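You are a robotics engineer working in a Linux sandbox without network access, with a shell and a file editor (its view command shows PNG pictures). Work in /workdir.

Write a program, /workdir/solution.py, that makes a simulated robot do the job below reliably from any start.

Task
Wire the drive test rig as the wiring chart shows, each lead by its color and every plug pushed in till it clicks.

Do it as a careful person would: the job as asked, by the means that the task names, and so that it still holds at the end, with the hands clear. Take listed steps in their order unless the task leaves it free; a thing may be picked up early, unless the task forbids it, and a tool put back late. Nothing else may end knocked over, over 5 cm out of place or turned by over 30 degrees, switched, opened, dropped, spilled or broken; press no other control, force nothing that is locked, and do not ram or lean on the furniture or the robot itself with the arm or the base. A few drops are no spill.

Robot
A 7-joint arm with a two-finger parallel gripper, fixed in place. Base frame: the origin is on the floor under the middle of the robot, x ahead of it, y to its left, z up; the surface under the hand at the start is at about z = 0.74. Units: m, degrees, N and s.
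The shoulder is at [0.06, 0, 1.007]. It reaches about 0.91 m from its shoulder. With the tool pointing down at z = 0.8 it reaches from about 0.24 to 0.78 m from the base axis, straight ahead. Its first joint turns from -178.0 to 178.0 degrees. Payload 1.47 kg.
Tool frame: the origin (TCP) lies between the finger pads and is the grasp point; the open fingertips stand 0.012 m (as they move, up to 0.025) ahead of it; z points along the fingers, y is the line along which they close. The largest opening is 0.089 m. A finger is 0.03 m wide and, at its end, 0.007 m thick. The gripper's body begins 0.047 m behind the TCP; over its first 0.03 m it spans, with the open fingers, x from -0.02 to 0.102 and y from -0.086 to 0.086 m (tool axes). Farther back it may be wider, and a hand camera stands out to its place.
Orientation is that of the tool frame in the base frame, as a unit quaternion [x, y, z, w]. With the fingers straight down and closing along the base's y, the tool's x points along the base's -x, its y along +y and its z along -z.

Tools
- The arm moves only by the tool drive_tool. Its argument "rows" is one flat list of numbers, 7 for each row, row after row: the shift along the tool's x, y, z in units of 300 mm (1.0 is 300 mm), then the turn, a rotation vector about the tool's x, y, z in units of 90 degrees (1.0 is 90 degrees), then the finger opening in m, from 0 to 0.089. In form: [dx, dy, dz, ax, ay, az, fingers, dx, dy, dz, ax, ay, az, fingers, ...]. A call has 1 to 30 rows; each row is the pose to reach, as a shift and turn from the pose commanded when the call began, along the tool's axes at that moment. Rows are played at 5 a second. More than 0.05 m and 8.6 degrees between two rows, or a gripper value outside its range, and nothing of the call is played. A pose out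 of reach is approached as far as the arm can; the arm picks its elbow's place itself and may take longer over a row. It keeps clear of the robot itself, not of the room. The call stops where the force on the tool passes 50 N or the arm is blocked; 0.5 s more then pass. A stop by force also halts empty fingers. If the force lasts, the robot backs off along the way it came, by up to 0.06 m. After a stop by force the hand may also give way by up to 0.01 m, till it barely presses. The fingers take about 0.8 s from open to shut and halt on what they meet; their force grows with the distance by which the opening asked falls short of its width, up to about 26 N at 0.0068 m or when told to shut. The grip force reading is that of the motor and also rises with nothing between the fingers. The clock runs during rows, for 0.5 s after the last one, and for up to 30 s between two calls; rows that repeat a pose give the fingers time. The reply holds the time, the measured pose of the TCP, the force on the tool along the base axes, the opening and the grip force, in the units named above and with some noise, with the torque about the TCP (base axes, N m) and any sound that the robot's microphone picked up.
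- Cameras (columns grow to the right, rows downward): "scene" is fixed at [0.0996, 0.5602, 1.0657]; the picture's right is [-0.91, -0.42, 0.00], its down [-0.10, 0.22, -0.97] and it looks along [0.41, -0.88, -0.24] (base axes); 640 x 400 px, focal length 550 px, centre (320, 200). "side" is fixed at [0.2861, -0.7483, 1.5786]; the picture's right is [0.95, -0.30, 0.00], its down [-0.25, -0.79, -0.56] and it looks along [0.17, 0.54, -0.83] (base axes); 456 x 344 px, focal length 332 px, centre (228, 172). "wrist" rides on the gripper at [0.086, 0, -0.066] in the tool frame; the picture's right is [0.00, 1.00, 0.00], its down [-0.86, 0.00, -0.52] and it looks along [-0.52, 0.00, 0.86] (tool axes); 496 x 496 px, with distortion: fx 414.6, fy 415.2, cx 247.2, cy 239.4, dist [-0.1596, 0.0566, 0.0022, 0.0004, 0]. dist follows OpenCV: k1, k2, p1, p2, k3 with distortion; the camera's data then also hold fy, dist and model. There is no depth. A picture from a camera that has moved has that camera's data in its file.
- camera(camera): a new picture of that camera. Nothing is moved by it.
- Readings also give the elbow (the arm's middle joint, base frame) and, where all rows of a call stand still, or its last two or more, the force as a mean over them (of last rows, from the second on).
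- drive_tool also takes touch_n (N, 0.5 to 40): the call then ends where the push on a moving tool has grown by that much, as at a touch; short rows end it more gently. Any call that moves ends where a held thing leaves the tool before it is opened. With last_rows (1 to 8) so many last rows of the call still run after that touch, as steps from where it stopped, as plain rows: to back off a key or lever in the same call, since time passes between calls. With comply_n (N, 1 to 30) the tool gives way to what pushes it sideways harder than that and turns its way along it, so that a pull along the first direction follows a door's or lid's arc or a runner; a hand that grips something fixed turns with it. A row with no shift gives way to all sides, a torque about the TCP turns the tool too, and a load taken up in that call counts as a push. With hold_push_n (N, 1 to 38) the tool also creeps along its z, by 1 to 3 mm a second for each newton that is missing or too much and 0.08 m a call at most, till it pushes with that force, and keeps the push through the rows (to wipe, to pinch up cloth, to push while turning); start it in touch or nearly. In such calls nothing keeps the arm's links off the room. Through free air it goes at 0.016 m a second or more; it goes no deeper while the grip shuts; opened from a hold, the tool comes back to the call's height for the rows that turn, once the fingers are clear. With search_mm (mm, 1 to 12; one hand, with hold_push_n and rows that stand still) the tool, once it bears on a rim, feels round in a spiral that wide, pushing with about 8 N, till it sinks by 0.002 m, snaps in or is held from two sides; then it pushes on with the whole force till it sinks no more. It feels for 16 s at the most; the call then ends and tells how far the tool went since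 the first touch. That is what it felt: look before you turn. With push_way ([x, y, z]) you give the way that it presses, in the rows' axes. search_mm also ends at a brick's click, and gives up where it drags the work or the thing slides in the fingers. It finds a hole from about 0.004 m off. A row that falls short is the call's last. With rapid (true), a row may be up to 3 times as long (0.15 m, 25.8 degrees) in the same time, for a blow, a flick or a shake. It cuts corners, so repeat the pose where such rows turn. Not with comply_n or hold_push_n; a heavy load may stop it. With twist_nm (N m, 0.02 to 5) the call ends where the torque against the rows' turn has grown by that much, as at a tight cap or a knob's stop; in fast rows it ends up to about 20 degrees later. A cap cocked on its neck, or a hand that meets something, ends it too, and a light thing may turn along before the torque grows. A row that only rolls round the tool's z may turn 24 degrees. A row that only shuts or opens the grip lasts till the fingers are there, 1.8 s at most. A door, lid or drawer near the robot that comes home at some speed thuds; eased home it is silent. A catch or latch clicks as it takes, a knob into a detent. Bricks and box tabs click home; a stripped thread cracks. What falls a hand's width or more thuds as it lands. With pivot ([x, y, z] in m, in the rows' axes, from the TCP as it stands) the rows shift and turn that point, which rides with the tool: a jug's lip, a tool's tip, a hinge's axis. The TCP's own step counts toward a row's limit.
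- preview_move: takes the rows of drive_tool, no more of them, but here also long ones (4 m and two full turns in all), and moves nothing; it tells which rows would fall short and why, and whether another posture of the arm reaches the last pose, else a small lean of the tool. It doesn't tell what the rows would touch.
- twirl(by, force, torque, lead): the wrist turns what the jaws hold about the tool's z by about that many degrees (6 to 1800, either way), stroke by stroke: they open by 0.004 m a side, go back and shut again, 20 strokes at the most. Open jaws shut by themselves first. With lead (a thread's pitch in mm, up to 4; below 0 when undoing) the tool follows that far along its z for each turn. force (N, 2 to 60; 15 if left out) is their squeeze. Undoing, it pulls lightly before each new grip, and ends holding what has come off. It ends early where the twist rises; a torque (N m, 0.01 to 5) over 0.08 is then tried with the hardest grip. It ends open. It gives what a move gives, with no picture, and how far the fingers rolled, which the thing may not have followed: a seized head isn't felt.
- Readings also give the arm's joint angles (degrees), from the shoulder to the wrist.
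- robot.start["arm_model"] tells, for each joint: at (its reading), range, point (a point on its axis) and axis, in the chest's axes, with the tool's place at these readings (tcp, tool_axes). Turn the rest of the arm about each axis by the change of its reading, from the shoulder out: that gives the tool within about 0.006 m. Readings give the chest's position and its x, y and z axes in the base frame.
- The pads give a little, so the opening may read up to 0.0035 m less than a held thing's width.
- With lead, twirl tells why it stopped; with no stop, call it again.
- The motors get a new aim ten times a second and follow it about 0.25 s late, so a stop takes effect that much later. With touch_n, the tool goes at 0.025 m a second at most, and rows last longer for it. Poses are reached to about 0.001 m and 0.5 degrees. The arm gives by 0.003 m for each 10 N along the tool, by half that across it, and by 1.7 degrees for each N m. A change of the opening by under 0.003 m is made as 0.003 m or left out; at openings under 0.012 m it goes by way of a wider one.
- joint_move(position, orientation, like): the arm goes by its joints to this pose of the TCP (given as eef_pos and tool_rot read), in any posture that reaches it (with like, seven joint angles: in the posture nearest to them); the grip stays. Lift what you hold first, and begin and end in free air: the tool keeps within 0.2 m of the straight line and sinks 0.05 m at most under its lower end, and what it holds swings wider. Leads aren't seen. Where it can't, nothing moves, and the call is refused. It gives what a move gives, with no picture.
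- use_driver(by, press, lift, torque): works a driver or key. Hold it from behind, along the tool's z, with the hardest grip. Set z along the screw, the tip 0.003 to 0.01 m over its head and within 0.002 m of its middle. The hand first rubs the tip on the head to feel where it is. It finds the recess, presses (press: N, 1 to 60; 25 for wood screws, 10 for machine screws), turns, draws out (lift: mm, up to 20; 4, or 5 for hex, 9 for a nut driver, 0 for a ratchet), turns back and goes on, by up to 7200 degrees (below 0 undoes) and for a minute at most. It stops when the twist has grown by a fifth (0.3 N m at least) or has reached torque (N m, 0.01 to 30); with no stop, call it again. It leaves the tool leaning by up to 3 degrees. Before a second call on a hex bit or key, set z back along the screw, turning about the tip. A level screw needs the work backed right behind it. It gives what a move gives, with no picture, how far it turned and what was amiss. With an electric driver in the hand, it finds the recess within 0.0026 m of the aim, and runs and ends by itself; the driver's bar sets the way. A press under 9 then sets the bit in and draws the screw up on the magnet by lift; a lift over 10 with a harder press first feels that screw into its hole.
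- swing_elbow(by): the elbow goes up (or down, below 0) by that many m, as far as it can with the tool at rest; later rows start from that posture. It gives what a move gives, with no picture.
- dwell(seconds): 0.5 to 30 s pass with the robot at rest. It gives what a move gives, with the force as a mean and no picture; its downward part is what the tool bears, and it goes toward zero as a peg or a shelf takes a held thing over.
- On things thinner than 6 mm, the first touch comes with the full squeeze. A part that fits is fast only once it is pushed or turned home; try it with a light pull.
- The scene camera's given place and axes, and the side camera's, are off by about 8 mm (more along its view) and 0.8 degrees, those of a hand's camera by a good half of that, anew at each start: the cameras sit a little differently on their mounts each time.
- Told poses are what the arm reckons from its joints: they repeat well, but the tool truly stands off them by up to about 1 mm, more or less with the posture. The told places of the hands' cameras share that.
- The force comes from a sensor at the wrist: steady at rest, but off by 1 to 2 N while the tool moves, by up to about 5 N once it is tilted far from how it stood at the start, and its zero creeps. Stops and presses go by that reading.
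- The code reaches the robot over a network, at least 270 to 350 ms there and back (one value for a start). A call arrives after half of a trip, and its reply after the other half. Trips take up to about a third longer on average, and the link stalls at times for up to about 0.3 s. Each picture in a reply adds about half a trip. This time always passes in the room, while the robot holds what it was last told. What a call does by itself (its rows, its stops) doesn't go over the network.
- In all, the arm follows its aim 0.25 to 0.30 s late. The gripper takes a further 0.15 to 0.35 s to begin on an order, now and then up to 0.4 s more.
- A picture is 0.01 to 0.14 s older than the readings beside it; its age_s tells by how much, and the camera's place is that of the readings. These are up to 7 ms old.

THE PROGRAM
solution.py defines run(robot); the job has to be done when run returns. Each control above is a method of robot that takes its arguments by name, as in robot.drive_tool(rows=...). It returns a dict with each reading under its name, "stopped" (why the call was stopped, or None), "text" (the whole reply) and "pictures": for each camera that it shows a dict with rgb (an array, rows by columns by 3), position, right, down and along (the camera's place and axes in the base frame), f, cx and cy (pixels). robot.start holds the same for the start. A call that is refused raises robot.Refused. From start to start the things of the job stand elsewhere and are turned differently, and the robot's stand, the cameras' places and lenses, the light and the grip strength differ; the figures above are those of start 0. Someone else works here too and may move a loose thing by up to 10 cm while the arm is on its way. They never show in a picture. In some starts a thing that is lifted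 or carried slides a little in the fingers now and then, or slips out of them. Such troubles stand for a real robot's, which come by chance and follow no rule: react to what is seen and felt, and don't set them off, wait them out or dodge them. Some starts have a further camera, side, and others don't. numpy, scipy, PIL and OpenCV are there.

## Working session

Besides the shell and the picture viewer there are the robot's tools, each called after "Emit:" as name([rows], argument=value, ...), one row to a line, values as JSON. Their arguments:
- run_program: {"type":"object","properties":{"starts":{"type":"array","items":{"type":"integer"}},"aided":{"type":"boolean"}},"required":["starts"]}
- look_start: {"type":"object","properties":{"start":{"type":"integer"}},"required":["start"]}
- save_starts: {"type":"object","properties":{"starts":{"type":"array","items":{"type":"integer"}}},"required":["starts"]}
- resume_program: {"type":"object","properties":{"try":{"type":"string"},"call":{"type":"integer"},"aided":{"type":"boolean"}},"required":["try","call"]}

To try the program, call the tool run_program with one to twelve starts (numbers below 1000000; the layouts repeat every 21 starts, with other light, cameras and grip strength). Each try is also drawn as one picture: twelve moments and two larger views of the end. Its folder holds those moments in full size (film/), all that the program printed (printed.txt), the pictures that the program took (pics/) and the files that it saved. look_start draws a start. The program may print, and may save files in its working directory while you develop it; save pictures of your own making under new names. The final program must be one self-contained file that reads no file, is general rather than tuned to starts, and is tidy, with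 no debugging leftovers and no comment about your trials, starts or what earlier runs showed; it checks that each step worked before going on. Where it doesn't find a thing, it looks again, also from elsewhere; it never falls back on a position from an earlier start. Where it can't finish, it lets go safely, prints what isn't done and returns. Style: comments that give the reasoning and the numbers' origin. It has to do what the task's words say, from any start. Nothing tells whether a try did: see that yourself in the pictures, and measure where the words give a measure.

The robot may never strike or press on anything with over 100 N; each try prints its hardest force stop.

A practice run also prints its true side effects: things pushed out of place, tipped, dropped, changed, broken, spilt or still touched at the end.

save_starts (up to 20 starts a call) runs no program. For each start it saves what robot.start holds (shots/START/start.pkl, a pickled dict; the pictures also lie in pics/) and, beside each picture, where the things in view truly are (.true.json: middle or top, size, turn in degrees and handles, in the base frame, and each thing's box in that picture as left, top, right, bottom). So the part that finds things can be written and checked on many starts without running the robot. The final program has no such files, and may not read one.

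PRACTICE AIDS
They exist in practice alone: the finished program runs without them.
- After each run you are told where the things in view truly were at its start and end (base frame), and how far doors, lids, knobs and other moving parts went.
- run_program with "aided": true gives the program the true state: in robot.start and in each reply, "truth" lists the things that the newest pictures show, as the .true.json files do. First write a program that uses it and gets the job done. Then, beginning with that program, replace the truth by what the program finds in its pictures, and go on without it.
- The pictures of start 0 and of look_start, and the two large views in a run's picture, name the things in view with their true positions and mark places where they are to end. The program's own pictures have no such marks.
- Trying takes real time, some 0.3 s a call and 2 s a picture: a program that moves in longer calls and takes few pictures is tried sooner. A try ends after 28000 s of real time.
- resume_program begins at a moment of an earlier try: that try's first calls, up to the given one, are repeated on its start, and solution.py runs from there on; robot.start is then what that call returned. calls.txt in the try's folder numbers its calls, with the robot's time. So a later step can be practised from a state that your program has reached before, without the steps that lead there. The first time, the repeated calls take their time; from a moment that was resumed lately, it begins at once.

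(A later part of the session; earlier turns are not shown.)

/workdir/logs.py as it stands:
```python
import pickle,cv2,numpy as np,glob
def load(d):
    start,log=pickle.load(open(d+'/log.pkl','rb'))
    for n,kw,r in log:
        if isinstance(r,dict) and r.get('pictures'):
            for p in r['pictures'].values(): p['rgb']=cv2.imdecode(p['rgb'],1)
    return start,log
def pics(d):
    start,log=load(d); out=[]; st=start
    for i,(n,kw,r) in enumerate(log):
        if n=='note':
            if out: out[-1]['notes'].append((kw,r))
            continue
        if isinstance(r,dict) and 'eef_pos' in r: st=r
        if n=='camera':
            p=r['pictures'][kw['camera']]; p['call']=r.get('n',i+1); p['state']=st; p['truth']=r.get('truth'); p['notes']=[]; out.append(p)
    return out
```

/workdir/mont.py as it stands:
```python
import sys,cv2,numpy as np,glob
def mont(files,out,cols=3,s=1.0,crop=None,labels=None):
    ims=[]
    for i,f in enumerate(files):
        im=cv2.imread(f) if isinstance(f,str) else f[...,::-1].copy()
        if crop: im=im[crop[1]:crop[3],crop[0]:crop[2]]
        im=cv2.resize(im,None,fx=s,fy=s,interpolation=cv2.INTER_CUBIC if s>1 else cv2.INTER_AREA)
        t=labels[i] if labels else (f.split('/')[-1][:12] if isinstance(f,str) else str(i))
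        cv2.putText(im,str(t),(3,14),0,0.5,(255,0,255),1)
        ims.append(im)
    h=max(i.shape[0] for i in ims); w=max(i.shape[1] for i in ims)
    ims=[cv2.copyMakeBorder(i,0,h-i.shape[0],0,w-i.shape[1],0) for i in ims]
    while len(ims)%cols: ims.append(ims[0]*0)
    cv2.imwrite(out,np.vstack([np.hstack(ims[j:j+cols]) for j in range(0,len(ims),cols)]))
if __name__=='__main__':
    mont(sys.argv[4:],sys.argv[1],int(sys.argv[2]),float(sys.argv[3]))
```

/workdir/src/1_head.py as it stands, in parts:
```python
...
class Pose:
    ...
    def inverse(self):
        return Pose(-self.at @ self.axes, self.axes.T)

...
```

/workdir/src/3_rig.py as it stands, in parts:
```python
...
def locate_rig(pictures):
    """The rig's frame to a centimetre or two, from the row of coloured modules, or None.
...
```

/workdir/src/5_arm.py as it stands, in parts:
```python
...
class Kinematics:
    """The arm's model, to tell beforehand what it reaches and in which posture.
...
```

```bash
cd /workdir && cat src/5_arm.py src/6_job.py src/dev_tail.py
```

```text
# ---------------------------------------------------------------------------------------------
# The arm
# ---------------------------------------------------------------------------------------------

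OPEN = 0.089


class Kinematics:
    """The arm's model, to tell beforehand what it reaches and in which posture.

    With the camera behind the fingers the last joint stands near +-180 degrees, across the
    gap in its range.  So the wrist has two windings (+1 and -1, that joint's sign).  One
    serves the bench's right and one its left; between them the elbow has to swing out.
    """

    def __init__(self, start):
        model = start["arm_model"]
        chest = Pose(np.array(start["chest position"]), np.array(start["chest axes"]).T)
        self.readings = np.array(model["at"], float)
        self.points = chest(model["point"])
        self.axes = np.array(model["axis"]) @ chest.axes.T
        self.tool = chest @ Pose(np.array(model["tcp"]), np.array(model["tool_axes"]).T)
        self.shoulder = self.points[1]
        self.limits = np.array(model["range"], float) + [4, -4]
        self.limits[3, 0] = 45      # the elbow is straight at 23 degrees: 12 mm of reach spare

    def forward(self, joints):
        """The tool's pose, and each joint's point and axis."""
        chain, points, axes = IDENTITY, [], []
        for point, axis, angle in zip(self.points, self.axes, np.radians(joints - self.readings)):
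            points.append(chain(point))
            axes.append(chain.axes @ axis)
            rotation = cv2.Rodrigues(axis * angle)[0]
            chain = chain @ Pose(point - rotation @ point, rotation)
        return chain @ self.tool, np.array(points), np.array(axes)

    def azimuth(self, point):
        return np.degrees(np.arctan2(point[1] - self.shoulder[1], point[0] - self.shoulder[0]))

    def posture(self, pose, winding):
        """Joint angles for a pose and the elbow's swing out of the upright, inf if none."""
        limits = self.limits.copy()
        limits[6, 0 if winding > 0 else 1] = 0
        ease = 0.004 * np.eye(7)[[2, 4]]        # a slight liking for unrolled arm links

        def residuals(joints):
            tool = self.forward(joints)[0]
            twist = Rotation.from_matrix(tool.axes @ pose.axes.T).as_rotvec(degrees=True)
            return np.r_[(tool.at - pose.at) / MM, 3 * twist, ease @ joints]

        def jacobian(joints):
            tool, points, axes = self.forward(joints)
            return np.vstack([np.radians(np.cross(axes, tool.at - points).T) / MM,
                              3 * axes.T, ease])

        azimuth = self.azimuth(pose.at)
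        roll = 180 * winding + wrapped(azimuth - pose.yaw)
        seed = np.clip([azimuth, 15, 20 * winding, 110, 0, 55, roll], *(limits + [1, -1]).T)
        fit = least_squares(residuals, seed, jacobian, bounds=limits.T, max_nfev=60, xtol=1e-4)
        if np.abs(fit.fun[:6]).max() > 1:
            return fit.x, np.inf
        points = self.forward(fit.x)[1] - self.shoulder
        level, bent = np.cross(points[4], [0, 0, 1]), np.cross(points[4], points[3])
        cosine = level @ bent / np.linalg.norm(level) / np.linalg.norm(bent)
        return fit.x, np.degrees(np.arccos(np.clip(cosine, -1, 1)))


class Arm:
    """Moves the tool through poses given in `frame` and takes the hand camera's pictures."""

    def __init__(self, robot):
        self.robot = robot
        self.kinematics = Kinematics(robot.start)
        self.frame = IDENTITY
        self.mount_error = np.zeros(6)
        self.reply = robot.start
        self.opening = min(OPEN, self.reply["finger_gap"])
        self._aim = self._measured()        # the commanded pose, in the base frame

    def _measured(self):
        return Pose(np.array(self.reply["eef_pos"], float),
                    Rotation.from_quat(self.reply["tool_rot"]).as_matrix())

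    @property
    def pose(self):
        return self.frame.inverse @ self._measured()

    @property
    def aim(self):
        return self.frame.inverse @ self._aim

    @property
    def force(self):
        return np.array(self.reply.get("mean force", self.reply["ft_force"])) @ self.frame.axes

    @property
    def gap(self):
        return self.reply["finger_gap"]

    @property
    def winding(self):
        return 1 if self.reply["joint angles"][6] > 0 else -1

    def heard(self, *sounds):
        return any(sound in str(self.reply.get("heard", "")) for sound in sounds)

    def picture(self):
        return self.robot.camera(camera="wrist")["pictures"]["wrist"]

    def view(self):
        return View(self.picture(), self.frame, self.mount_error)

    def sight(self):
        return Sight(self.view(), self.pose, self.gap)

    def _path(self, stops, step, angle):
        """Poses in the base frame from the aim through the stops, clear of the arm's foot."""
        shoulder, poses = self.kinematics.shoulder, [self._aim]
        for stop in stops:
            start, end = poses[-1], self.frame @ stop
            shift = start.step_to(end)
            count = int(max(1, np.ceil(np.linalg.norm(shift[:3]) / step),
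                            np.ceil(np.linalg.norm(shift[3:]) / angle)))
            nearest = min(0.3, *(np.linalg.norm((pose.at - shoulder)[:2]) for pose in (start, end)))
            for share in np.arange(1, count + 1) / count:
                pose = start.stepped(shift * share)
                outward = (pose.at - shoulder)[:2]
                poses.append(pose.shifted(*outward * max(0, nearest / np.linalg.norm(outward) - 1)))
        return poses[1:]

    def _rows(self, poses):
        units = np.array([0.3] * 3 + [90.0] * 3)
        return [float(number) for pose in poses
                for number in (*self._aim.step_to(pose) / units, self.opening)]

    def move(self, *stops, step=0.035, opening=None, rest=0, **options):
        """Go straight from stop to stop, by `step` a row, and stay `rest` rows at the last.

        Returns whether the tool got there, rather than being stopped or falling short.
        """
        if opening is not None:
            self.opening = opening
        poses = self._path(stops, step, angle=7)
        poses += poses[-1:] * rest
        for first in range(0, len(poses), 30):
            part = poses[first:first + 30]
            self.reply = self.robot.drive_tool(rows=self._rows(part), **options)
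            if self.reply["stopped"] or "out of reach" in self.reply["text"]:
                self._aim = self._measured()
                return False
            self._aim = part[-1]
        return True

    def go(self, *stops, **options):
        """A move through free air, which has to get there."""
        if not self.move(*stops, **options):
            raise Trouble(f"the hand did not get there ({self.reply['stopped'] or 'out of reach'})")
        # Rows count from the commanded pose, which is never told.  The measured one scatters
        # round it by 0.3 mm, so a share of a small difference keeps the two in step.
        lag = self._aim.step_to(self._measured())
        self._aim = self._aim.stepped(lag * (1 if np.linalg.norm(lag[:3]) > 1.2 * MM else 0.3))

    def grip(self, opening):
        """Set the opening; such a row lasts until the fingers are there."""
        self.move(self.aim, opening=opening)

    def swing_for(self, poses, winding):
        """The widest swing of the elbow that these poses need, inf if one is out of reach."""
        widest = 0.0
        for pose in poses:
            widest = max(widest, self.kinematics.posture(self.frame @ pose, winding)[1])
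            if widest == np.inf:
                break
        return widest

    def can_follow(self, stops):
        """Whether the arm, from its present posture, would get through these stops."""
        rows = self._rows(self._path(stops, step=0.15, angle=45))
        return "would fall short" not in self.robot.preview_move(rows=rows)["text"]

    def rewind(self, pose, winding):
        """Go by the joints to the easiest posture of a winding; the hand has to be empty."""
        target = self.frame @ pose
        joints = self.kinematics.posture(target, winding)[0]
        self.reply = self.robot.joint_move(
            position=target.at.tolist(), like=joints.tolist(),
            orientation=Rotation.from_matrix(target.axes).as_quat().tolist())
        self._aim = self._measured()


# ---------------------------------------------------------------------------------------------
# The job
# ---------------------------------------------------------------------------------------------

AJAR = 0.026            # 4.5 mm to each side of a plug, and clear of one in the next socket
CARRY_Z = 0.085         # TCP height at which fingertips and a held plug pass over seated plugs


def seated_at(socket):
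    return Pose(socket_mouth(socket) - [BODY[0] / 2, 0, 0], np.eye(3))


def raised(pose, z=CARRY_Z):
    return pose.shifted(z=max(0.0, z - pose.at[2]))


def grasp_of(plug, lean=0.0, clearance=2 * MM):
    """The tool's pose on a lying plug, with the fingertips `clearance` over the bench.

    The fingers' front corners stay 3 mm behind the body's front, so that the plug goes home
    before they meet the module.
    """
    axes = hand_axes(plug.yaw, lean)
    front, rear = box((-15 * MM, 15 * MM), (0,), (fingertip(BODY[1]),)) @ hand_axes(0, lean).T
    at = plug.at + turn(plug.yaw) @ [BODY[0] / 2 - 3 * MM - front[0], 0, 0]
    return Pose(np.r_[at[:2], clearance - rear[2]], axes)


def grip_of(tool, plug):
    """Where a plug sits in the tool's frame once the fingers have shut and squared it."""
    ahead = turn(tool.yaw)[:, 0]
    at = tool.at + ahead * ((plug.at - tool.at) @ ahead)
    return tool.inverse @ Pose(np.r_[at[:2], plug.at[2]], turn(tool.yaw))


class Job:
    def __init__(self, robot):
        self.robot = robot
        self.arm = Arm(robot)
        self.seated = set()
        self.loose = {colour: [] for colour in CHART}       # the plugs as last seen

    # -- Looking --------------------------------------------------------------------------------

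    def overlook(self, point, height, slant=20):
        """A pose from which the hand camera sees a point from that height, `slant` off upright.

        The hand heads 20 degrees off the arm's own direction, to the side that suits the
        wrist's present winding, and leans as far as it must to reach.
        """
        arm = self.arm
        yaw = arm.kinematics.azimuth(arm.frame(point)) - arm.frame.yaw + 20 * arm.winding
        # The camera sits 86 mm behind and 66 mm above the TCP.
        offset = [86 * MM - height * np.tan(np.radians(slant)), 0, height - 66 * MM]
        for lean in (0, 10, 20, 30):
            pose = Pose(point + turn(yaw, lean) @ offset, hand_axes(yaw, lean))
            if arm.swing_for([pose], arm.winding) < np.inf:
                break
        return pose

    def rewind(self, winding, near):
        """Take up the easiest posture of a winding, high over the bench and back from the rig."""
        arm = self.arm
        at = np.array([-0.2, np.clip(near[1], -0.6, -0.1), 0.22])
        arm.move(raised(arm.aim, 0.15))
        arm.rewind(Pose(at, hand_axes(arm.kinematics.azimuth(arm.frame(at)) - arm.frame.yaw)),
                   winding)

    def travel(self, *stops, **options):
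        """Take the empty hand through stops, from a fresh posture if this one would not do."""
        if not self.arm.can_follow(stops):
            self.rewind(self.arm.winding, stops[0].at)
        self.arm.go(*stops, **options)

    def survey(self, x=-0.13):
        """Pictures of the rig and the bench before it, from the nearer end to the farther."""
        arm, shots = self.arm, []
        alongs = [0.0, -0.21, -0.42, -0.63]
        for y in alongs if arm.pose.at[1] > -0.33 else alongs[::-1]:
            self.travel(self.overlook(np.array([x, y, 0]), 0.34, slant=22), opening=OPEN)
            shots.append((arm.picture(), arm.frame @ arm.pose))
        return shots

    def sights_of(self, shots):
        arm = self.arm
        return [Sight(View(picture, arm.frame, arm.mount_error), arm.frame.inverse @ tool, OPEN)
                for picture, tool in shots]

    def note_plugs(self, sights, colour):
        """Remember the best matched plugs of a colour, as many as are loose."""
        found = []
        for plug in sorted((plug for sight in sights for plug in find_plugs(sight, colour)),
                           key=lambda plug: -plug.match):
            if all(np.linalg.norm(plug.pose.at - other.pose.at) > 14 * MM for other in found):
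                found.append(plug)
        self.loose[colour] = found[:len(self.free_sockets(colour))]
        return self.loose[colour]

    def find_rig(self):
        arm = self.arm
        arm.frame = locate_rig(self.robot.start["pictures"].values())
        survey = self.survey()
        arm.frame = locate_rig([picture for picture, _ in survey])
        shoulder = arm.frame.inverse(arm.kinematics.shoulder)
        station = np.clip(shoulder[1] + arm.winding * shoulder[0] * np.tan(np.radians(18)), -0.53, -0.13)
        pictures = []
        for x, y, z, yaw, pitch in [(-30, 100, 120, 0, 20), (-35, 20, 115, 25, 15), (-25, 0, 115, 0, 0), (-35, -20, 115, -25, 15),
                                    (-60, 0, 110, 0, 35), (-30, -100, 120, 0, 20)]:
            self.travel(Pose(np.array([x, y, z]) * MM + [0, station, 0], hand_axes(yaw, pitch)), rest=1)
            pictures.append(arm.picture())
        arm.frame, arm.mount_error, agreeing = calibrate(pictures, arm.frame, np.zeros(6), [20 * MM, 8 * MM, 3 * MM])
        note("calibrated", arm.frame, arm.mount_error, agreeing)
        return survey

    # -- One plug -------------------------------------------------------------------------------

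    def free_sockets(self, colour):
        return [socket for socket in CHART[colour] if socket not in self.seated]

    def seek(self, colour):
        """Look for a lead's loose plugs: where last seen, then from higher up, then everywhere."""
        arm, wanted = self.arm, len(self.free_sockets(colour))
        if self.loose[colour]:
            point = np.mean([plug.pose.at for plug in self.loose[colour]], axis=0)
            for height in (0.22, 0.34):
                self.travel(raised(arm.aim), self.overlook(point, height, slant=15), opening=AJAR)
                sights = [arm.sight()]
                if len(self.note_plugs(sights, colour)) == wanted:
                    return sights
        for x in (-0.13, -0.22):
            sights = self.sights_of(self.survey(x))
            if self.note_plugs(sights, colour):
                return []
        raise Trouble("no loose plug of it was found")

    def pair(self, colour):
        """Which plug goes next, and into which socket.

        The left one goes left, so that the lead does not cross itself, and the one goes first
        that moves away from the other.
        """
        plugs, sockets = self.loose[colour], self.free_sockets(colour)
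        if len(plugs) < 2:
            return plugs[0], min(sockets, key=lambda s: abs(socket_mouth(s)[1] - plugs[0].pose.at[1]))
        left = sum(plug.pose.axes[:, 1] for plug in plugs)
        plugs = sorted(plugs, key=lambda plug: -plug.pose.at @ left)
        leftward = sum(socket_mouth(s)[1] - plug.pose.at[1] for plug, s in zip(plugs, sockets))
        first = 0 if leftward > 0 else 1
        return plugs[first], sockets[first]

    def route(self, plug, socket, lean):
        """The tool's poses from over a plug to the end of the push."""
        grasp = grasp_of(plug.pose, lean)
        seat = seated_at(socket) @ grip_of(grasp, plug.pose).inverse
        return [raised(grasp), grasp, raised(grasp), raised(seat.shifted(x=-0.04)),
                seat.shifted(x=-0.04), seat.shifted(x=0.008)]

    def prepare(self, plug, socket):
        """Put the arm into a posture that does the whole route; returns the lean it needs."""
        arm = self.arm
        for lean in (0, 8, 15, 20, 25, 30):
            route = self.route(plug, socket, lean)
            swings = {winding: arm.swing_for([route[-1], route[0], route[1], route[3]], winding)
                      for winding in (1, -1)}
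            note("swings", lean, swings, arm.winding)
            if swings[arm.winding] < 40 and arm.can_follow([raised(route[0], 0.12)] + route):
                return lean
            best = min(swings, key=swings.get)
            if swings[best] < 70:
                self.rewind(best, plug.pose.at)
                if arm.can_follow([raised(route[0], 0.12)] + route):
                    return lean
        raise Trouble("no posture takes the plug to its socket")

    def take(self, plug, lean, sights):
        """Have a close look at a plug and take it; returns where it sits in the tool's frame."""
        arm = self.arm
        hover = raised(grasp_of(plug.pose, lean))
        arm.go(raised(hover, 0.12), hover, opening=AJAR)
        sight = arm.sight()
        seen = match_plug(sight, plug.colour, plug.pose.at)
        if seen.match < 0.45 or abs(wrapped(seen.pose.yaw - plug.pose.yaw)) > 25:
            raise Trouble("the plug was no longer where it had been seen")
        plug, fit = fit_plug(sights + [sight], seen, [2 * MM, 2 * MM, 1.5 * MM, 2, 3, 6])
        note("take", plug, fit)
        grasp = grasp_of(plug.pose, lean)
        arm.go(grasp.shifted(z=0.02))
        if not arm.move(grasp, step=4 * MM, touch_n=4) and arm.pose.at[2] > grasp.at[2] + 5 * MM:
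            raise Trouble("something lay under the fingers")
        tool = arm.pose
        arm.grip(0.0)
        if abs(arm.gap - BODY[1]) > 1.5 * MM:
            raise Trouble(f"the fingers shut to {arm.gap / MM:.1f} mm, not on the plug's sides")
        return grip_of(tool, plug.pose)

    def sight_held(self, colour, grip):
        """Where the held plug sits in the tool's frame by a fresh picture, and that picture."""
        arm = self.arm
        if arm.gap < 10 * MM:
            raise Trouble("the plug slipped out of the fingers")
        sight = arm.sight()
        plug, fit = fit_plug([sight], Plug(colour, arm.pose @ grip),
                             [2 * MM, 1 * MM, 2 * MM, 0, 5, 0], held=True)
        note("held", plug, fit, grip.step_to(arm.pose.inverse @ plug.pose), arm.pose)
        return arm.pose.inverse @ plug.pose, sight

    def push(self, seat, nose):
        """Push in short stages until the latch snaps; returns whether it did."""
        arm = self.arm
        arm.go(seat.shifted(x=-nose - 5 * MM), step=0.01, rest=2)
        idle = arm.force
        for depth in np.arange(-nose + 2 * MM, 0.02, 2 * MM):
            if not arm.move(seat.shifted(x=depth), step=1.5 * MM, rest=2):
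                return False
            push, short = (idle - arm.force)[0], (seat.at - arm.pose.at)[0]
            note("push", round(depth / MM, 1), (seat.at - arm.pose.at) / MM, idle - arm.force, arm.reply.get("heard"))
            if arm.heard("snap", "click"):
                break
            if push > (14 if short > nose - 3 * MM else 34):
                return False
        else:
            return False
        home = arm.pose
        for back in (0, 1.5, 3, 0):
            arm.move(Pose(np.r_[home.at[0] - back * MM, seat.at[1:]], seat.axes), step=1.5 * MM, rest=2)
            note("pull", back, (seat.at - arm.pose.at) / MM, idle - arm.force, arm.reply.get("heard"))
        return True

    def connect(self, colour):
        arm = self.arm
        sights = self.seek(colour)
        plug, socket = self.pair(colour)
        note("connect", socket, self.loose[colour])
        lean = self.prepare(plug, socket)
        grip = self.take(plug, lean, sights)
        nose = KINDS[colour].nose[0] * MM
        before = (seated_at(socket) @ grip.inverse).shifted(x=-nose - 0.025)
        arm.go(raised(arm.aim), raised(before), before, step=0.02, rest=1)
        seen, sight = self.sight_held(colour, grip)
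        mouth = find_socket(sight.view, socket, 4 * MM)
        note("mouth", None if mouth is None else (mouth - socket_mouth(socket)) / MM)
        seat = seated_at(socket) @ grip.inverse
        if np.linalg.norm(seen.at - grip.at) > 2 * MM:
            seat = seated_at(socket) @ seen.inverse
        if not self.push(seat, nose):
            arm.move(seat.shifted(x=-nose - 0.02), step=4 * MM)
            raise Trouble("the plug did not go in")
        arm.grip(AJAR)
        arm.go(raised(arm.aim), step=0.015)
        self.seated.add(socket)
        self.loose[colour] = [other for other in self.loose[colour] if other is not plug]
        sight = arm.sight()
        note("seated", socket, *fit_plug([sight], Plug(colour, seated_at(socket)), [3 * MM, MM, 0, 0, 0, 0]))

    def let_go(self):
        arm = self.arm
        if arm.opening == 0 and arm.gap > 8 * MM and arm.pose.at[2] > 0.04:
            spot = Pose(np.array([-0.09, arm.aim.at[1], 0.029]), arm.aim.axes)
            arm.move(raised(arm.aim), raised(spot), spot.shifted(z=0.015), step=0.02)
            arm.move(spot, step=4 * MM, touch_n=3)
        arm.grip(AJAR)
        arm.move(raised(arm.aim), step=0.02)

    def do(self):
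        sights = self.sights_of(self.find_rig())
        for colour in CHART:
            self.note_plugs(sights, colour)
        note("loose", self.loose)
        for colour in ("white", "blue", "black", "orange", "red", "yellow", "green"):
            for _ in range(4):
                if self.free_sockets(colour):
                    try:
                        self.connect(colour)
                    except Trouble as trouble:
                        note("TROUBLE", colour, trouble)
                        self.let_go()
        self.survey()
        print("not seated:", set(SOCKETS) - self.seated)


def run(robot):
    Job(robot).do()


# ---- development only
import pickle as _pickle, time as _time, traceback as _tb
np.set_printoptions(precision=4, suppress=True, linewidth=200)
_log, _lines = [], []
def _show(x):
    if isinstance(x, Pose): return '<%s y%.1f p%.1f r%.1f>' % ((x.at * 1000).round(1), x.yaw, np.degrees(np.arcsin(x.axes[2, 0])), np.degrees(np.arcsin(x.axes[2, 1])))
    if isinstance(x, Plug): return '%s%s%.2f' % (x.colour, _show(x.pose), x.match)
    if isinstance(x, (list, tuple)): return '[' + ', '.join(map(_show, x)) + ']'
    if isinstance(x, dict): return '{' + ', '.join(f'{k}: {_show(v)}' for k, v in x.items()) + '}'
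    if isinstance(x, float): return '%.3f' % x
    if isinstance(x, np.ndarray): return str(x.round(4 if abs(x).max() < 0.1 or x.size == 6 else 2))
    return str(x)
def _plain(x):
    if isinstance(x, Pose): return ('Pose', x.at, x.axes)
    if isinstance(x, Plug): return ('Plug', x.colour, _plain(x.pose), x.match)
    if isinstance(x, (list, tuple)): return [_plain(v) for v in x]
    if isinstance(x, dict): return {k: _plain(v) for k, v in x.items()}
    if isinstance(x, Exception): return str(x)
    return x if isinstance(x, (str, int, float, np.ndarray, np.generic, type(None))) else None
def note(*a):
    _log.append(('note', a[0], _plain(a[1:]))); _lines.append(' '.join(map(_show, a)))
    if a[0].isupper(): print(_lines[-1][:150])
class _Tap:
    def __init__(s, robot):
        s._r = robot; s.start = robot.start; s.Refused = robot.Refused; s.n = 0
    def __getattr__(s, name):
        f = getattr(s._r, name)
        def call(**kw):
            try: r = f(**kw)
            except s.Refused as e:
                _log.append((name, kw, str(e))); note('REFUSED', name, e); raise
            s.n += 1
            q = dict(r); q['n'] = s.n
            if r.get('pictures'):
                q['pictures'] = {c: {**p, 'rgb': cv2.imencode('.png', p['rgb'])[1]} for c, p in r['pictures'].items()}
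            _log.append((name, kw, q))
            if 'eef_pos' in r:
                extra = {k: v for k, v in r.items() if k not in ('mean force','stopped','text','time_s','eef_pos','tool_rot','ft_force','ft_torque','finger_gap','grasp_force','joint angles','elbow',"joints allow a turn about the tool's z of",'chest position','chest axes','truth','pictures') and not k.startswith('stopped')}
                _lines.append('      #%d %s t=%s p=%s F=%s gap=%s q=%s %s %s' % (s.n, name[:5], r['time_s'], r['eef_pos'], r.get('mean force', r['ft_force']), r['finger_gap'], [round(x) for x in r['joint angles']], (r['stopped'] or '')[:90], extra or ''))
            else: _lines.append('      #%d %s %s' % (s.n, name, r['text'][:200] if name != 'camera' else ''))
            return r
        return call
_run = run
def run(robot):
    tap = _Tap(robot); t = _time.time()
    try: _run(tap)
    except Exception: note('CRASH'); print(_tb.format_exc()); _lines.append(_tb.format_exc())
    finally:
        _pickle.dump((robot.start, _log), open('log.pkl', 'wb')); open('log.txt', 'w').write('\n'.join(_lines) + '\n')
        print('wall %.0f cpu %.0f calls %d' % (_time.time() - t, _time.process_time(), tap.n))
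```

```bash
cd /workdir && cat lib.py film.py t_mos.py && ls runs runs/009_start0 | head -80 && cat runs/009_start0/printed.txt
```

```text
import numpy as np,re,pickle,json,glob
for f in ('1_head','2_view','3_rig','4_plugs','5_arm','6_job'):
    exec(compile(open(f'/workdir/src/{f}.py').read(),f'/workdir/src/{f}.py','exec'))
from logs import load,pics
from mont import mont
np.set_printoptions(precision=3,suppress=True,linewidth=170)
def cal008(s):
    t=open(f'runs/008_start{s}/printed.txt').read()
    l=[x for x in t.split('\n') if x.startswith('fine')][0]
    n=[float(x) for x in re.findall(r'-?\d+\.?\d*(?:e-?\d+)?',l)]
    return Pose(np.array(n[:3]),turn(n[3])),np.array(n[4:10])
def tool_of(state,rig):
    return rig.inverse @ Pose(np.array(state['eef_pos'],float),Rotation.from_quat(state['tool_rot']).as_matrix())
def sight_of(p,rig,me):
    return Sight(View(p,rig,me),tool_of(p['state'],rig),p['state']['finger_gap'])
PAL=dict(red=(255,0,0),orange=(255,140,0),yellow=(255,255,0),green=(0,200,0),blue=(0,0,255),white=(255,255,255),black=(0,0,0))
def classes(s):
    im=s.bench[...,None]*np.array([128,128,128.]); tot=s.bench.copy()
    for c,v in s.shares.items(): im+=v[...,None]*np.array(PAL[c]); tot+=v
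    im+=np.clip(1-tot,0,1)[...,None]*np.array([120,0,120])
    return np.clip(im,0,255).astype(np.uint8)
def draw(im,view,plug,k=1,col=(0,255,255)):
    for sh in plug.shapes()[:3]:
        h=cv2.convexHull(((view.project(sh)+0.5)*k-0.5).astype(np.float32))
        cv2.polylines(im,[np.rint(h*16).astype(np.int32)],True,col,1,cv2.LINE_AA,4)
    u=view.project(plug.pose.at)*k
    cv2.putText(im,'%.2f'%plug.match,(int(u[0])+8,int(u[1])),0,0.45,(255,0,255),1)
def true_plugs(truth,rig):
    out=[]
    for t in truth or []:
        if t['name'].endswith('plug'):
            c=t['name'].split()[0]; yaw=t['yaw']+90-rig.yaw
            out.append((c,rig.inverse(t['centre'])+turn(yaw)@[{'blue':-1.5,'black':0,'orange':0}.get(c,0.5)*MM,0,0],yaw))
    return out
def unplain(x):
    if isinstance(x,tuple) and x and x[0]=='Pose': return Pose(x[1],x[2])
    if isinstance(x,tuple) and x and x[0]=='Plug': return Plug(x[1],unplain(x[2]),x[3])
    if isinstance(x,list): return [unplain(v) for v in x]
    if isinstance(x,dict): return {k:unplain(v) for k,v in x.items()}
    return x
def notes(d,key):
    return [unplain(r) for n,k,r in load(d)[1] if n=='note' and k==key]
def calib(d):
    c=notes(d,'calibrated')[-1]; return c[0],c[1]
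def mosaic(P,rig,me,z=0.006):
    pts=grid(np.arange(0.05,-0.38,-MM),np.arange(0.13,-0.8,-MM),z)
    best=np.full(pts.shape[:2],9.); im=np.zeros(pts.shape[:2]+(3,),np.uint8)
    for p in P:
        s=sight_of(p,rig,me); v=s.view
        d=np.linalg.norm(pts-v.pose.at,axis=-1)+5*(v.sample(s.unhidden,pts)<0.99)+20*~v.shows(pts)
        k=d<best; im[k]=v.sample(v.rgb,pts)[k]; best[k]=d[k]
    for x in (0,100,200,300): cv2.line(im,(0,50+x),(12,50+x),(255,0,255))
    for n,s in SOCKETS.items(): cv2.circle(im,(int(130+s),50),4,PAL[COLOUR_OF[n]],-1)
    return im
import sys
from logs import *; from mont import mont
d=sys.argv[1]; P=pics(d); a=int(sys.argv[2]); b=int(sys.argv[3]); cols=int(sys.argv[4]) if len(sys.argv)>4 else 6
sel=[p for p in P if a<=p['call']<=b]
if len(sys.argv)>5: sel=[p for p in sel if p['notes'] and p['notes'][0][0] in sys.argv[5].split(',')]
mont([p['rgb'] for p in sel],'v/a.png',cols,min(1.0,1980/496/cols),labels=[f"{p['call']} "+' '.join(k if k!='connect' else str(v[0]) for k,v in p['notes'] if k in('connect','take','held','seated','TROUBLE')) for p in sel])
print(len(sel),[p['call'] for p in sel])
from lib import *
import sys
ims=[];lab=[]
for d in sys.argv[1:]:
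    P=pics(d); rig,me=calib(d)
    ims+=[mosaic(P[:4],rig,me),mosaic(P[-4:],rig,me,0.015)]; lab+=[d[5:]]*2
mont(ims,'v/a.png',2,1,labels=lab)
runs:
003_start0
004_start0
005_start0
006_start0
007_start0
008_start11
008_start12
008_start19
008_start4
008_start5
008_start8
009_start0
009_start4
009_start5
009_start8

runs/009_start0:
calls.txt
film
film.png
log.pkl
log.txt
pics
printed.txt
solution.py
TROUBLE orange something lay under the fingers
TROUBLE orange something lay under the fingers
TROUBLE orange something lay under the fingers
TROUBLE orange something lay under the fingers
TROUBLE red something lay under the fingers
TROUBLE red the plug slipped out of the fingers
TROUBLE red the plug did not go in
TROUBLE green something lay under the fingers
TROUBLE green the plug did not go in
TROUBLE green the plug did not go in
not seated: {'MOTOR DRIVER PWR', 'POWER HUB IN', 'MOTOR DRIVER B', 'POWER HUB 2'}
wall 551 cpu 33 calls 479
```

```bash
cd /workdir && python3 t_mos.py runs/009_start0 runs/009_start4 runs/009_start5 runs/009_start8 2>&1 | tail -3
```

```text
(no output)
```

View /workdir/v/a.png

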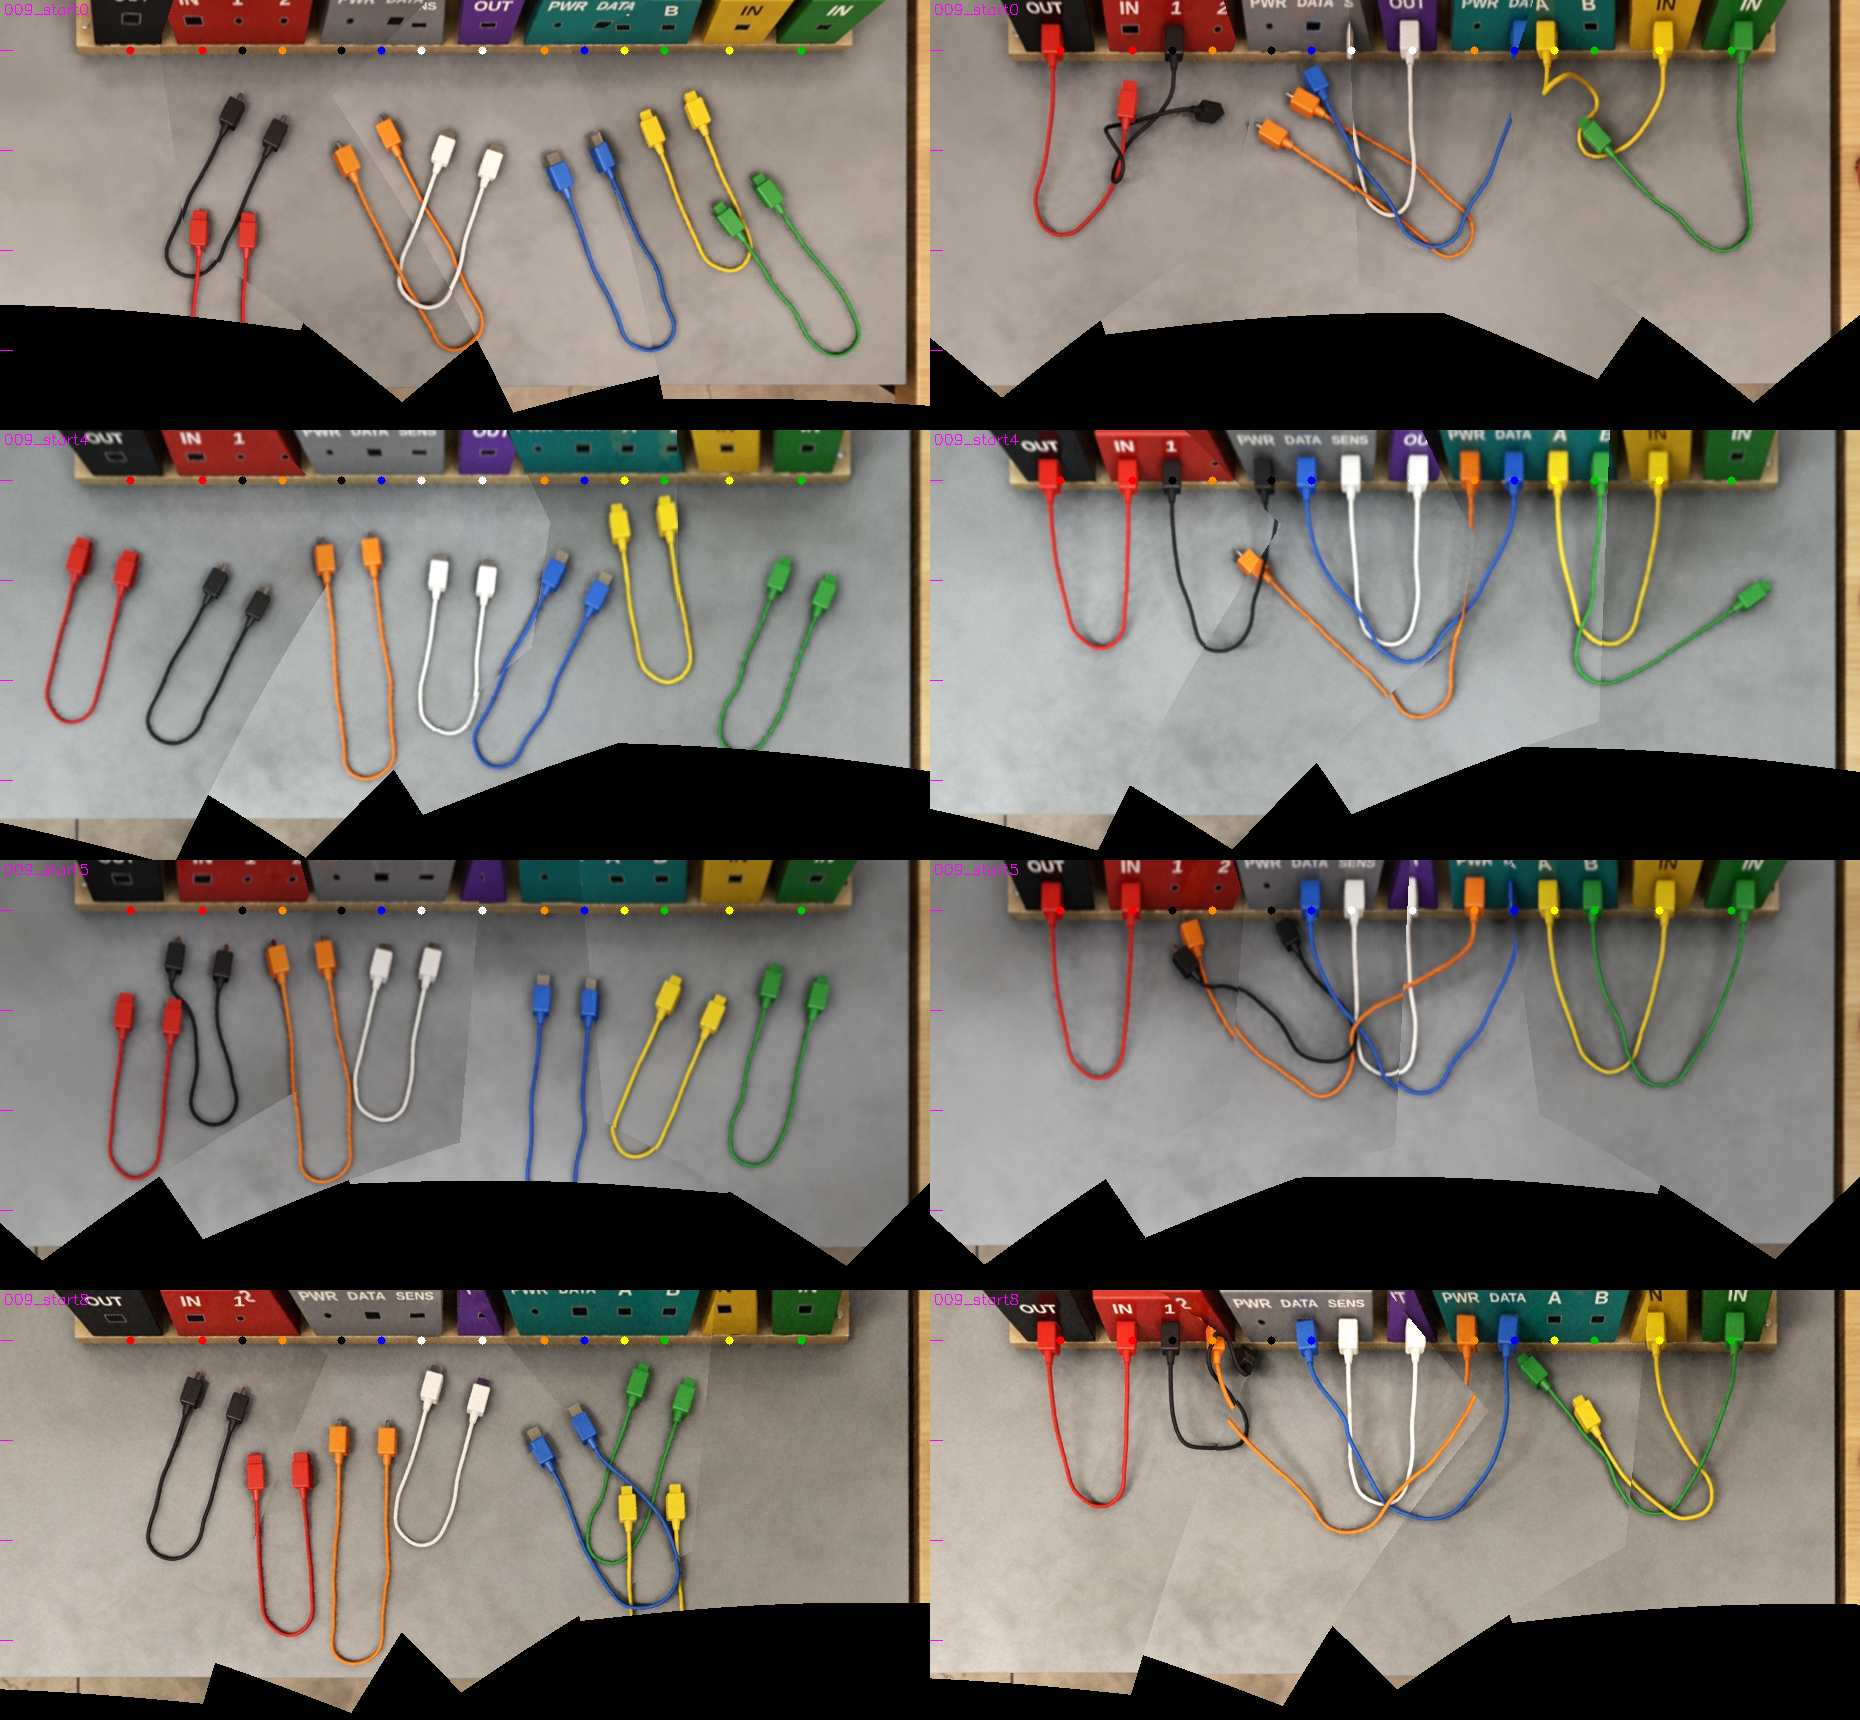

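```bash
cd /workdir && grep -h "^seated" runs/009_start*/log.txt | awk '{print}' | cut -c1-110 | head -50; cat logs.py; cat runs/009_start4/log.txt | grep -n -A3 "joint" | head -30
```

```text
seated CONTROLLER SENS white<[ -11.9 -291.    42.5] y-0.0 p0.0 r0.0>0.00 0.43400976
seated GYRO OUT white<[ -11.  -351.9   42.5] y-0.0 p0.0 r0.0>0.00 0.4694766
seated CONTROLLER DATA blue<[ -11.7 -250.3   42.5] y-0.0 p0.0 r0.0>0.00 0.39778826
seated MOTOR DRIVER DATA blue<[ -10.6 -453.2   42.5] y-0.0 p0.0 r0.0>0.00 0.40483
seated CONTROLLER PWR black<[ -10.7 -210.2   42.5] y-0.0 p0.0 r0.0>0.00 0.5281076
seated POWER HUB 1 black<[ -12.4 -111.1   42.5] y-0.0 p0.0 r0.0>0.00 0.515886
seated BATTERY OUT red<[-13.    0.6  42.5] y-0.0 p0.0 r0.0>0.00 0.43171126
seated MOTOR A IN yellow<[ -12.  -599.    42.5] y-0.0 p0.0 r0.0>0.00 0.44345394
seated MOTOR DRIVER A yellow<[ -12.7 -493.5   42.5] y-0.0 p0.0 r0.0>0.00 0.5074016
seated MOTOR B IN green<[ -12.5 -670.7   42.5] y-0.0 p0.0 r0.0>0.00 0.40237236
seated CONTROLLER SENS white<[ -14.5 -290.8   42.5] y-0.0 p0.0 r0.0>0.00 0.44384137
seated GYRO OUT white<[ -13.9 -352.    42.5] y-0.0 p0.0 r0.0>0.00 0.45481676
seated CONTROLLER DATA blue<[ -13.5 -251.1   42.5] y-0.0 p0.0 r0.0>0.00 0.38072693
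seated MOTOR DRIVER DATA blue<[ -13.8 -453.8   42.5] y-0.0 p0.0 r0.0>0.00 0.35396934
seated CONTROLLER PWR black<[ -12.4 -210.7   42.5] y-0.0 p0.0 r0.0>0.00 0.5301099
seated POWER HUB 1 black<[ -13.8 -111.8   42.5] y-0.0 p0.0 r0.0>0.00 0.50044334
seated MOTOR DRIVER PWR orange<[ -13.2 -414.1   42.5] y-0.0 p0.0 r0.0>0.00 0.51199096
seated POWER HUB IN red<[-14.8 -71.8  42.5] y-0.0 p0.0 r0.0>0.00 0.39352006
seated BATTERY OUT red<[-14.6  -0.3  42.5] y-0.0 p0.0 r0.0>0.00 0.4097826
seated MOTOR A IN yellow<[ -13.5 -599.    42.5] y-0.0 p0.0 r0.0>0.00 0.36485863
seated MOTOR DRIVER A yellow<[ -13.2 -493.8   42.5] y-0.0 p0.0 r0.0>0.00 0.4674096
seated MOTOR DRIVER B green<[ -14.3 -533.6   42.5] y-0.0 p0.0 r0.0>0.00 0.3651696
seated GYRO OUT white<[ -13.5 -351.7   42.5] y-0.0 p0.0 r0.0>0.00 0.487756
seated CONTROLLER SENS white<[ -13.6 -290.3   42.5] y-0.0 p0.0 r0.0>0.00 0.48342365
seated CONTROLLER DATA blue<[ -13.1 -250.3   42.5] y-0.0 p0.0 r0.0>0.00 0.39011857
seated MOTOR DRIVER DATA blue<[ -13.1 -453.2   42.5] y-0.0 p0.0 r0.0>0.00 0.36994112
seated CONTROLLER PWR black<[ -12.1 -210.4   42.5] y-0.0 p0.0 r0.0>0.00 0.50299674
seated POWER HUB 1 black<[ -12.8 -111.3   42.5] y-0.0 p0.0 r0.0>0.00 0.48502767
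seated MOTOR DRIVER PWR orange<[ -13.6 -413.1   42.5] y-0.0 p0.0 r0.0>0.00 0.50534177
seated POWER HUB IN red<[-14.4 -71.6  42.5] y-0.0 p0.0 r0.0>0.00 0.33049297
seated BATTERY OUT red<[-14.5   0.9  42.5] y-0.0 p0.0 r0.0>0.00 0.41620234
seated MOTOR DRIVER A yellow<[ -13.  -493.3   42.5] y-0.0 p0.0 r0.0>0.00 0.48097426
seated MOTOR A IN yellow<[ -13.6 -599.2   42.5] y-0.0 p0.0 r0.0>0.00 0.4135894
seated MOTOR DRIVER B green<[ -13.2 -533.2   42.5] y-0.0 p0.0 r0.0>0.00 0.36579272
seated MOTOR B IN green<[ -13.  -670.4   42.5] y-0.0 p0.0 r0.0>0.00 0.33841932
seated CONTROLLER SENS white<[ -13.1 -290.8   42.5] y-0.0 p0.0 r0.0>0.00 0.45943168
seated GYRO OUT white<[ -13.  -352.4   42.5] y-0.0 p0.0 r0.0>0.00 0.48225844
seated CONTROLLER DATA blue<[ -11.9 -251.1   42.5] y-0.0 p0.0 r0.0>0.00 0.43343115
seated MOTOR DRIVER DATA blue<[ -13.1 -453.8   42.5] y-0.0 p0.0 r0.0>0.00 0.4108066
seated CONTROLLER PWR black<[ -11.6 -211.3   42.5] y-0.0 p0.0 r0.0>0.00 0.56572527
seated POWER HUB 1 black<[ -11.5 -112.2   42.5] y-0.0 p0.0 r0.0>0.00 0.54044336
seated MOTOR DRIVER PWR orange<[ -12.7 -414.5   42.5] y-0.0 p0.0 r0.0>0.00 0.5056289
seated POWER HUB 2 orange<[ -11.2 -153.1   42.5] y-0.0 p0.0 r0.0>0.00 0.38903403
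seated BATTERY OUT red<[-11.6  -0.5  42.5] y-0.0 p0.0 r0.0>0.00 0.45411223
seated POWER HUB IN red<[-11.7 -72.2  42.5] y-0.0 p0.0 r0.0>0.00 0.41955838
seated MOTOR A IN yellow<[ -12.7 -599.8   42.5] y-0.0 p0.0 r0.0>0.00 0.424318
seated MOTOR DRIVER A yellow<[ -12.8 -493.9   42.5] y-0.0 p0.0 r0.0>0.00 0.50737864
seated MOTOR B IN green<[ -13.1 -671.4   42.5] y-0.0 p0.0 r0.0>0.00 0.38738883
import pickle,cv2,numpy as np,glob
def load(d):
    start,log=pickle.load(open(d+'/log.pkl','rb'))
    for n,kw,r in log:
        if isinstance(r,dict) and r.get('pictures'):
            for p in r['pictures'].values(): p['rgb']=cv2.imdecode(p['rgb'],1)
    return start,log
def pics(d):
    start,log=load(d); out=[]; st=start
    for i,(n,kw,r) in enumerate(log):
        if n=='note':
            if out: out[-1]['notes'].append((kw,r))
            continue
        if isinstance(r,dict) and 'eef_pos' in r: st=r
        if n=='camera':
            p=r['pictures'][kw['camera']]; p['call']=r.get('n',i+1); p['state']=st; p['truth']=r.get('truth'); p['notes']=[]; out.append(p)
    return out
80:      #60 joint t=91.2 p=[0.3826, -0.2666, 0.9596] F=[-0.2, -0.4, 0.2] gap=0.0259 q=[10, -14, -47, 128, -11, 62, -171]  
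81-      #61 preview_move every row is in reach
82-      #62 drive t=94.2 p=[0.4683, -0.3505, 0.8244] F=[0.1, -0.1, 0.2] gap=0.0259 q=[-1, 31, -44, 110, 27, 50, -154]  
83-      #63 camera 
--
256:      #167 joint t=255.5 p=[0.5752, -0.0748, 0.9598] F=[-0.1, -0.3, 0.2] gap=0.0259 q=[-53, 15, 49, 106, -12, 65, -171]  
257-      #168 preview_move every row is in reach
258-      #169 drive t=258.2 p=[0.6566, -0.1457, 0.8244] F=[-0.2, 0.0, 0.1] gap=0.0259 q=[-52, 50, 53, 87, -43, 64, -174]  
259-      #170 camera 
--
471:      #302 joint t=465.2 p=[0.2661, -0.3827, 0.9595] F=[-0.6, -0.2, -0.1] gap=0.0259 q=[-116, -10, 52, 125, 9, 62, 173]  
472:      #303 preview_move would fall short: row 2, 3, 4, 5, 6, 7, 8 (row 2: joint 1 at its end (1 is at the shoulder); short by 0.059 m and 9.0 degrees; another posture of the arm reaches the last pose)
473-swings 8 {1: 1.649, -1: 43.604} 1
474-      #304 preview_move every row is in reach
475-      #305 drive t=468.2 p=[0.3719, -0.4913, 0.8248] F=[-0.6, -0.5, 0.2] gap=0.0259 q=[-88, 31, 33, 108, -20, 40, 170]  
--
600:      #381 joint t=581.3 p=[0.2201, -0.428, 0.9591] F=[-0.6, -0.2, -0.1] gap=0.0259 q=[-150, -9, 77, 120, 9, 62, 173]  
601:      #382 preview_move would fall short: row 1, 2, 3, 4, 5, 6, 7, 8, 9 (row 1: joint 1 at its end (1 is at the shoulder); short by 0.038 m and 6.0 degrees; another posture of the arm reaches the last pose)
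602-swings 8 {1: 39.134, -1: 69.041} 1
603:      #383 preview_move would fall short: row 1, 2, 3, 4, 5, 6, 7, 8, 9 (row 1: joint 1 at its end (1 is at the shoulder); short by 0.024 m and 4.0 degrees; another posture of the arm reaches the last pose)
604-      #384 drive t=583.2 p=[0.2204, -0.4279, 0.9593] F=[-0.45, -0.1, -0.06] gap=0.0259 q=[-150, -9, 77, 120, 9, 62, 173]  
605:      #385 joint t=584.3 p=[0.2204, -0.4279, 0.9592] F=[-0.5, -0.1, -0.1] gap=0.0259 q=[-150, -9, 77, 120, 9, 62, 173]  
606:      #386 preview_move would fall short: row 1, 2, 3, 4, 5, 6, 7, 8, 9 (row 1: joint 1 at its end (1 is at the shoulder); short by 0.025 m and 4.0 degrees; another posture of the arm reaches the last pose)
607-swings 15 {1: 34.894, -1: 56.302} 1
608:      #387 preview_move would fall short: row 1, 2, 3, 4, 5, 6, 7, 8, 9 (row 1: joint 1 at its end (1 is at the shoulder); short by 0.004 m and 1.0 degrees; another posture of the arm reaches the last pose)
609-      #388 drive t=586.2 p=[0.2204, -0.4279, 0.9592] F=[-0.44, -0.11, -0.05] gap=0.0259 q=[-150, -9, 77, 120, 9, 62, 173]  
610:      #389 joint t=587.3 p=[0.2204, -0.4279, 0.9592] F=[-0.4, -0.1, 0.0] gap=0.0259 q=[-150, -9, 77, 120, 9, 62, 173]  
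611:      #390 preview_move would fall short: row 1, 2, 3, 4, 5, 6, 7, 8, 9 (row 1: joint 1 at its end (1 is at the shoulder); short by 0.004 m and 1.0 degrees; another posture of the arm reaches the last pose)
612-swings 20 {1: 31.729, -1: 49.825} 1
613:      #391 preview_move would fall short: row 2, 3, 4, 5, 6, 7, 8, 9 (row 2: joint 1 at its end (1 is at the shoulder); short by 0.058 m and 12.0 degrees; another posture of the arm reaches the last pose)
```

```bash
cd /workdir && python3 - <<'E'
from lib import *
for s in range(21):
    st=pickle.load(open(f'shots/{s}/start.pkl','rb'))
    rig=locate_rig(st['pictures'].values()); k=Kinematics(st)
    sh=rig.inverse(k.shoulder)
    print(s,rig.at.round(2),round(rig.yaw),'shoulder in rig',(sh*1000).round(0),'j',np.round(st['joint angles']).astype(int), list(st['pictures']))
E
```

```text
0 [0.57 0.1  0.74] -1 shoulder in rig [-506. -113.  267.] j [  94  -33  -58  118  -28   82 -135] ['scene', 'wrist', 'side']
1 [0.66 0.41 0.74] 0 shoulder in rig [-596. -408.  267.] j [  54   -2    1  109    0   73 -126] ['scene', 'wrist', 'side']
2 [0.62 0.45 0.74] 0 shoulder in rig [-556. -448.  267.] j [-43 -16  14 118   4  78 149] ['scene', 'wrist', 'side']
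3 [0.56 0.5  0.74] 1 shoulder in rig [-509. -495.  267.] j [  68  -11    1  111    0   80 -111] ['scene', 'wrist', 'side']
4 [ 0.78 -0.14  0.74] -44 shoulder in rig [-615. -394.  267.] j [-46  -8  -1 122   0  66 133] ['scene', 'wrist', 'side']
5 [0.62 0.56 0.74] -1 shoulder in rig [-546. -569.  267.] j [  85  -38  -70  114  -36   82 -154] ['scene', 'wrist', 'side']
6 [ 0.74 -0.14  0.74] -44 shoulder in rig [-592. -372.  267.] j [  82  -40  -68  114  -36   84 -156] ['scene', 'wrist', 'side']
7 [0.66 0.4  0.74] 1 shoulder in rig [-603. -390.  267.] j [-94 -46  60 114  38  92 138] ['scene', 'wrist', 'side']
8 [0.6  0.5  0.74] 1 shoulder in rig [-549. -494.  267.] j [-28  -4   2 108   0  75 154] ['scene', 'wrist', 'side']
9 [0.56 0.4  0.74] 0 shoulder in rig [-500. -400.  267.] j [  91  -38  -58  111  -32   91 -141] ['scene', 'wrist', 'side']
10 [0.65 0.41 0.74] 1 shoulder in rig [-595. -398.  267.] j [  23    2    7  112    0   67 -150] ['scene', 'wrist', 'side']
11 [0.62 0.46 0.74] -1 shoulder in rig [-548. -466.  267.] j [  57   -4    0  113    0   71 -122] ['scene', 'wrist', 'side']
12 [0.56 0.38 0.74] 0 shoulder in rig [-500. -384.  267.] j [  44    2    2  100    0   78 -135] ['scene', 'wrist', 'side']
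13 [ 0.79 -0.14  0.74] -45 shoulder in rig [-620. -416.  267.] j [-70 -26   0 129   0  78 110] ['scene', 'wrist', 'side']
14 [0.64 0.56 0.74] -3 shoulder in rig [-550. -589.  267.] j [-104  -46   64  122   40   84  127] ['scene', 'wrist', 'side']
15 [0.6  0.56 0.74] 0 shoulder in rig [-540. -560.  267.] j [  93  -39  -59  114  -32   89 -138] ['scene', 'wrist', 'side']
16 [0.55 0.55 0.74] 0 shoulder in rig [-492. -552.  267.] j [  53  -23    1  133    0   70 -126] ['scene', 'wrist', 'side']
17 [ 0.74 -0.11  0.74] -44 shoulder in rig [-570. -395.  267.] j [-26   1  -4 112   0  67 150] ['scene', 'wrist', 'side']
18 [0.57 0.3  0.74] 0 shoulder in rig [-508. -304.  267.] j [-106  -45   65  122   40   83  124] ['scene', 'wrist', 'side']
19 [0.61 0.51 0.74] 0 shoulder in rig [-548. -512.  267.] j [  53  -18    1  117    0   81 -126] ['scene', 'wrist', 'side']
20 [ 0.81 -0.1   0.74] -42 shoulder in rig [-625. -423.  267.] j [  82   60 -119  117   50   99  133] ['scene', 'wrist', 'side']
```

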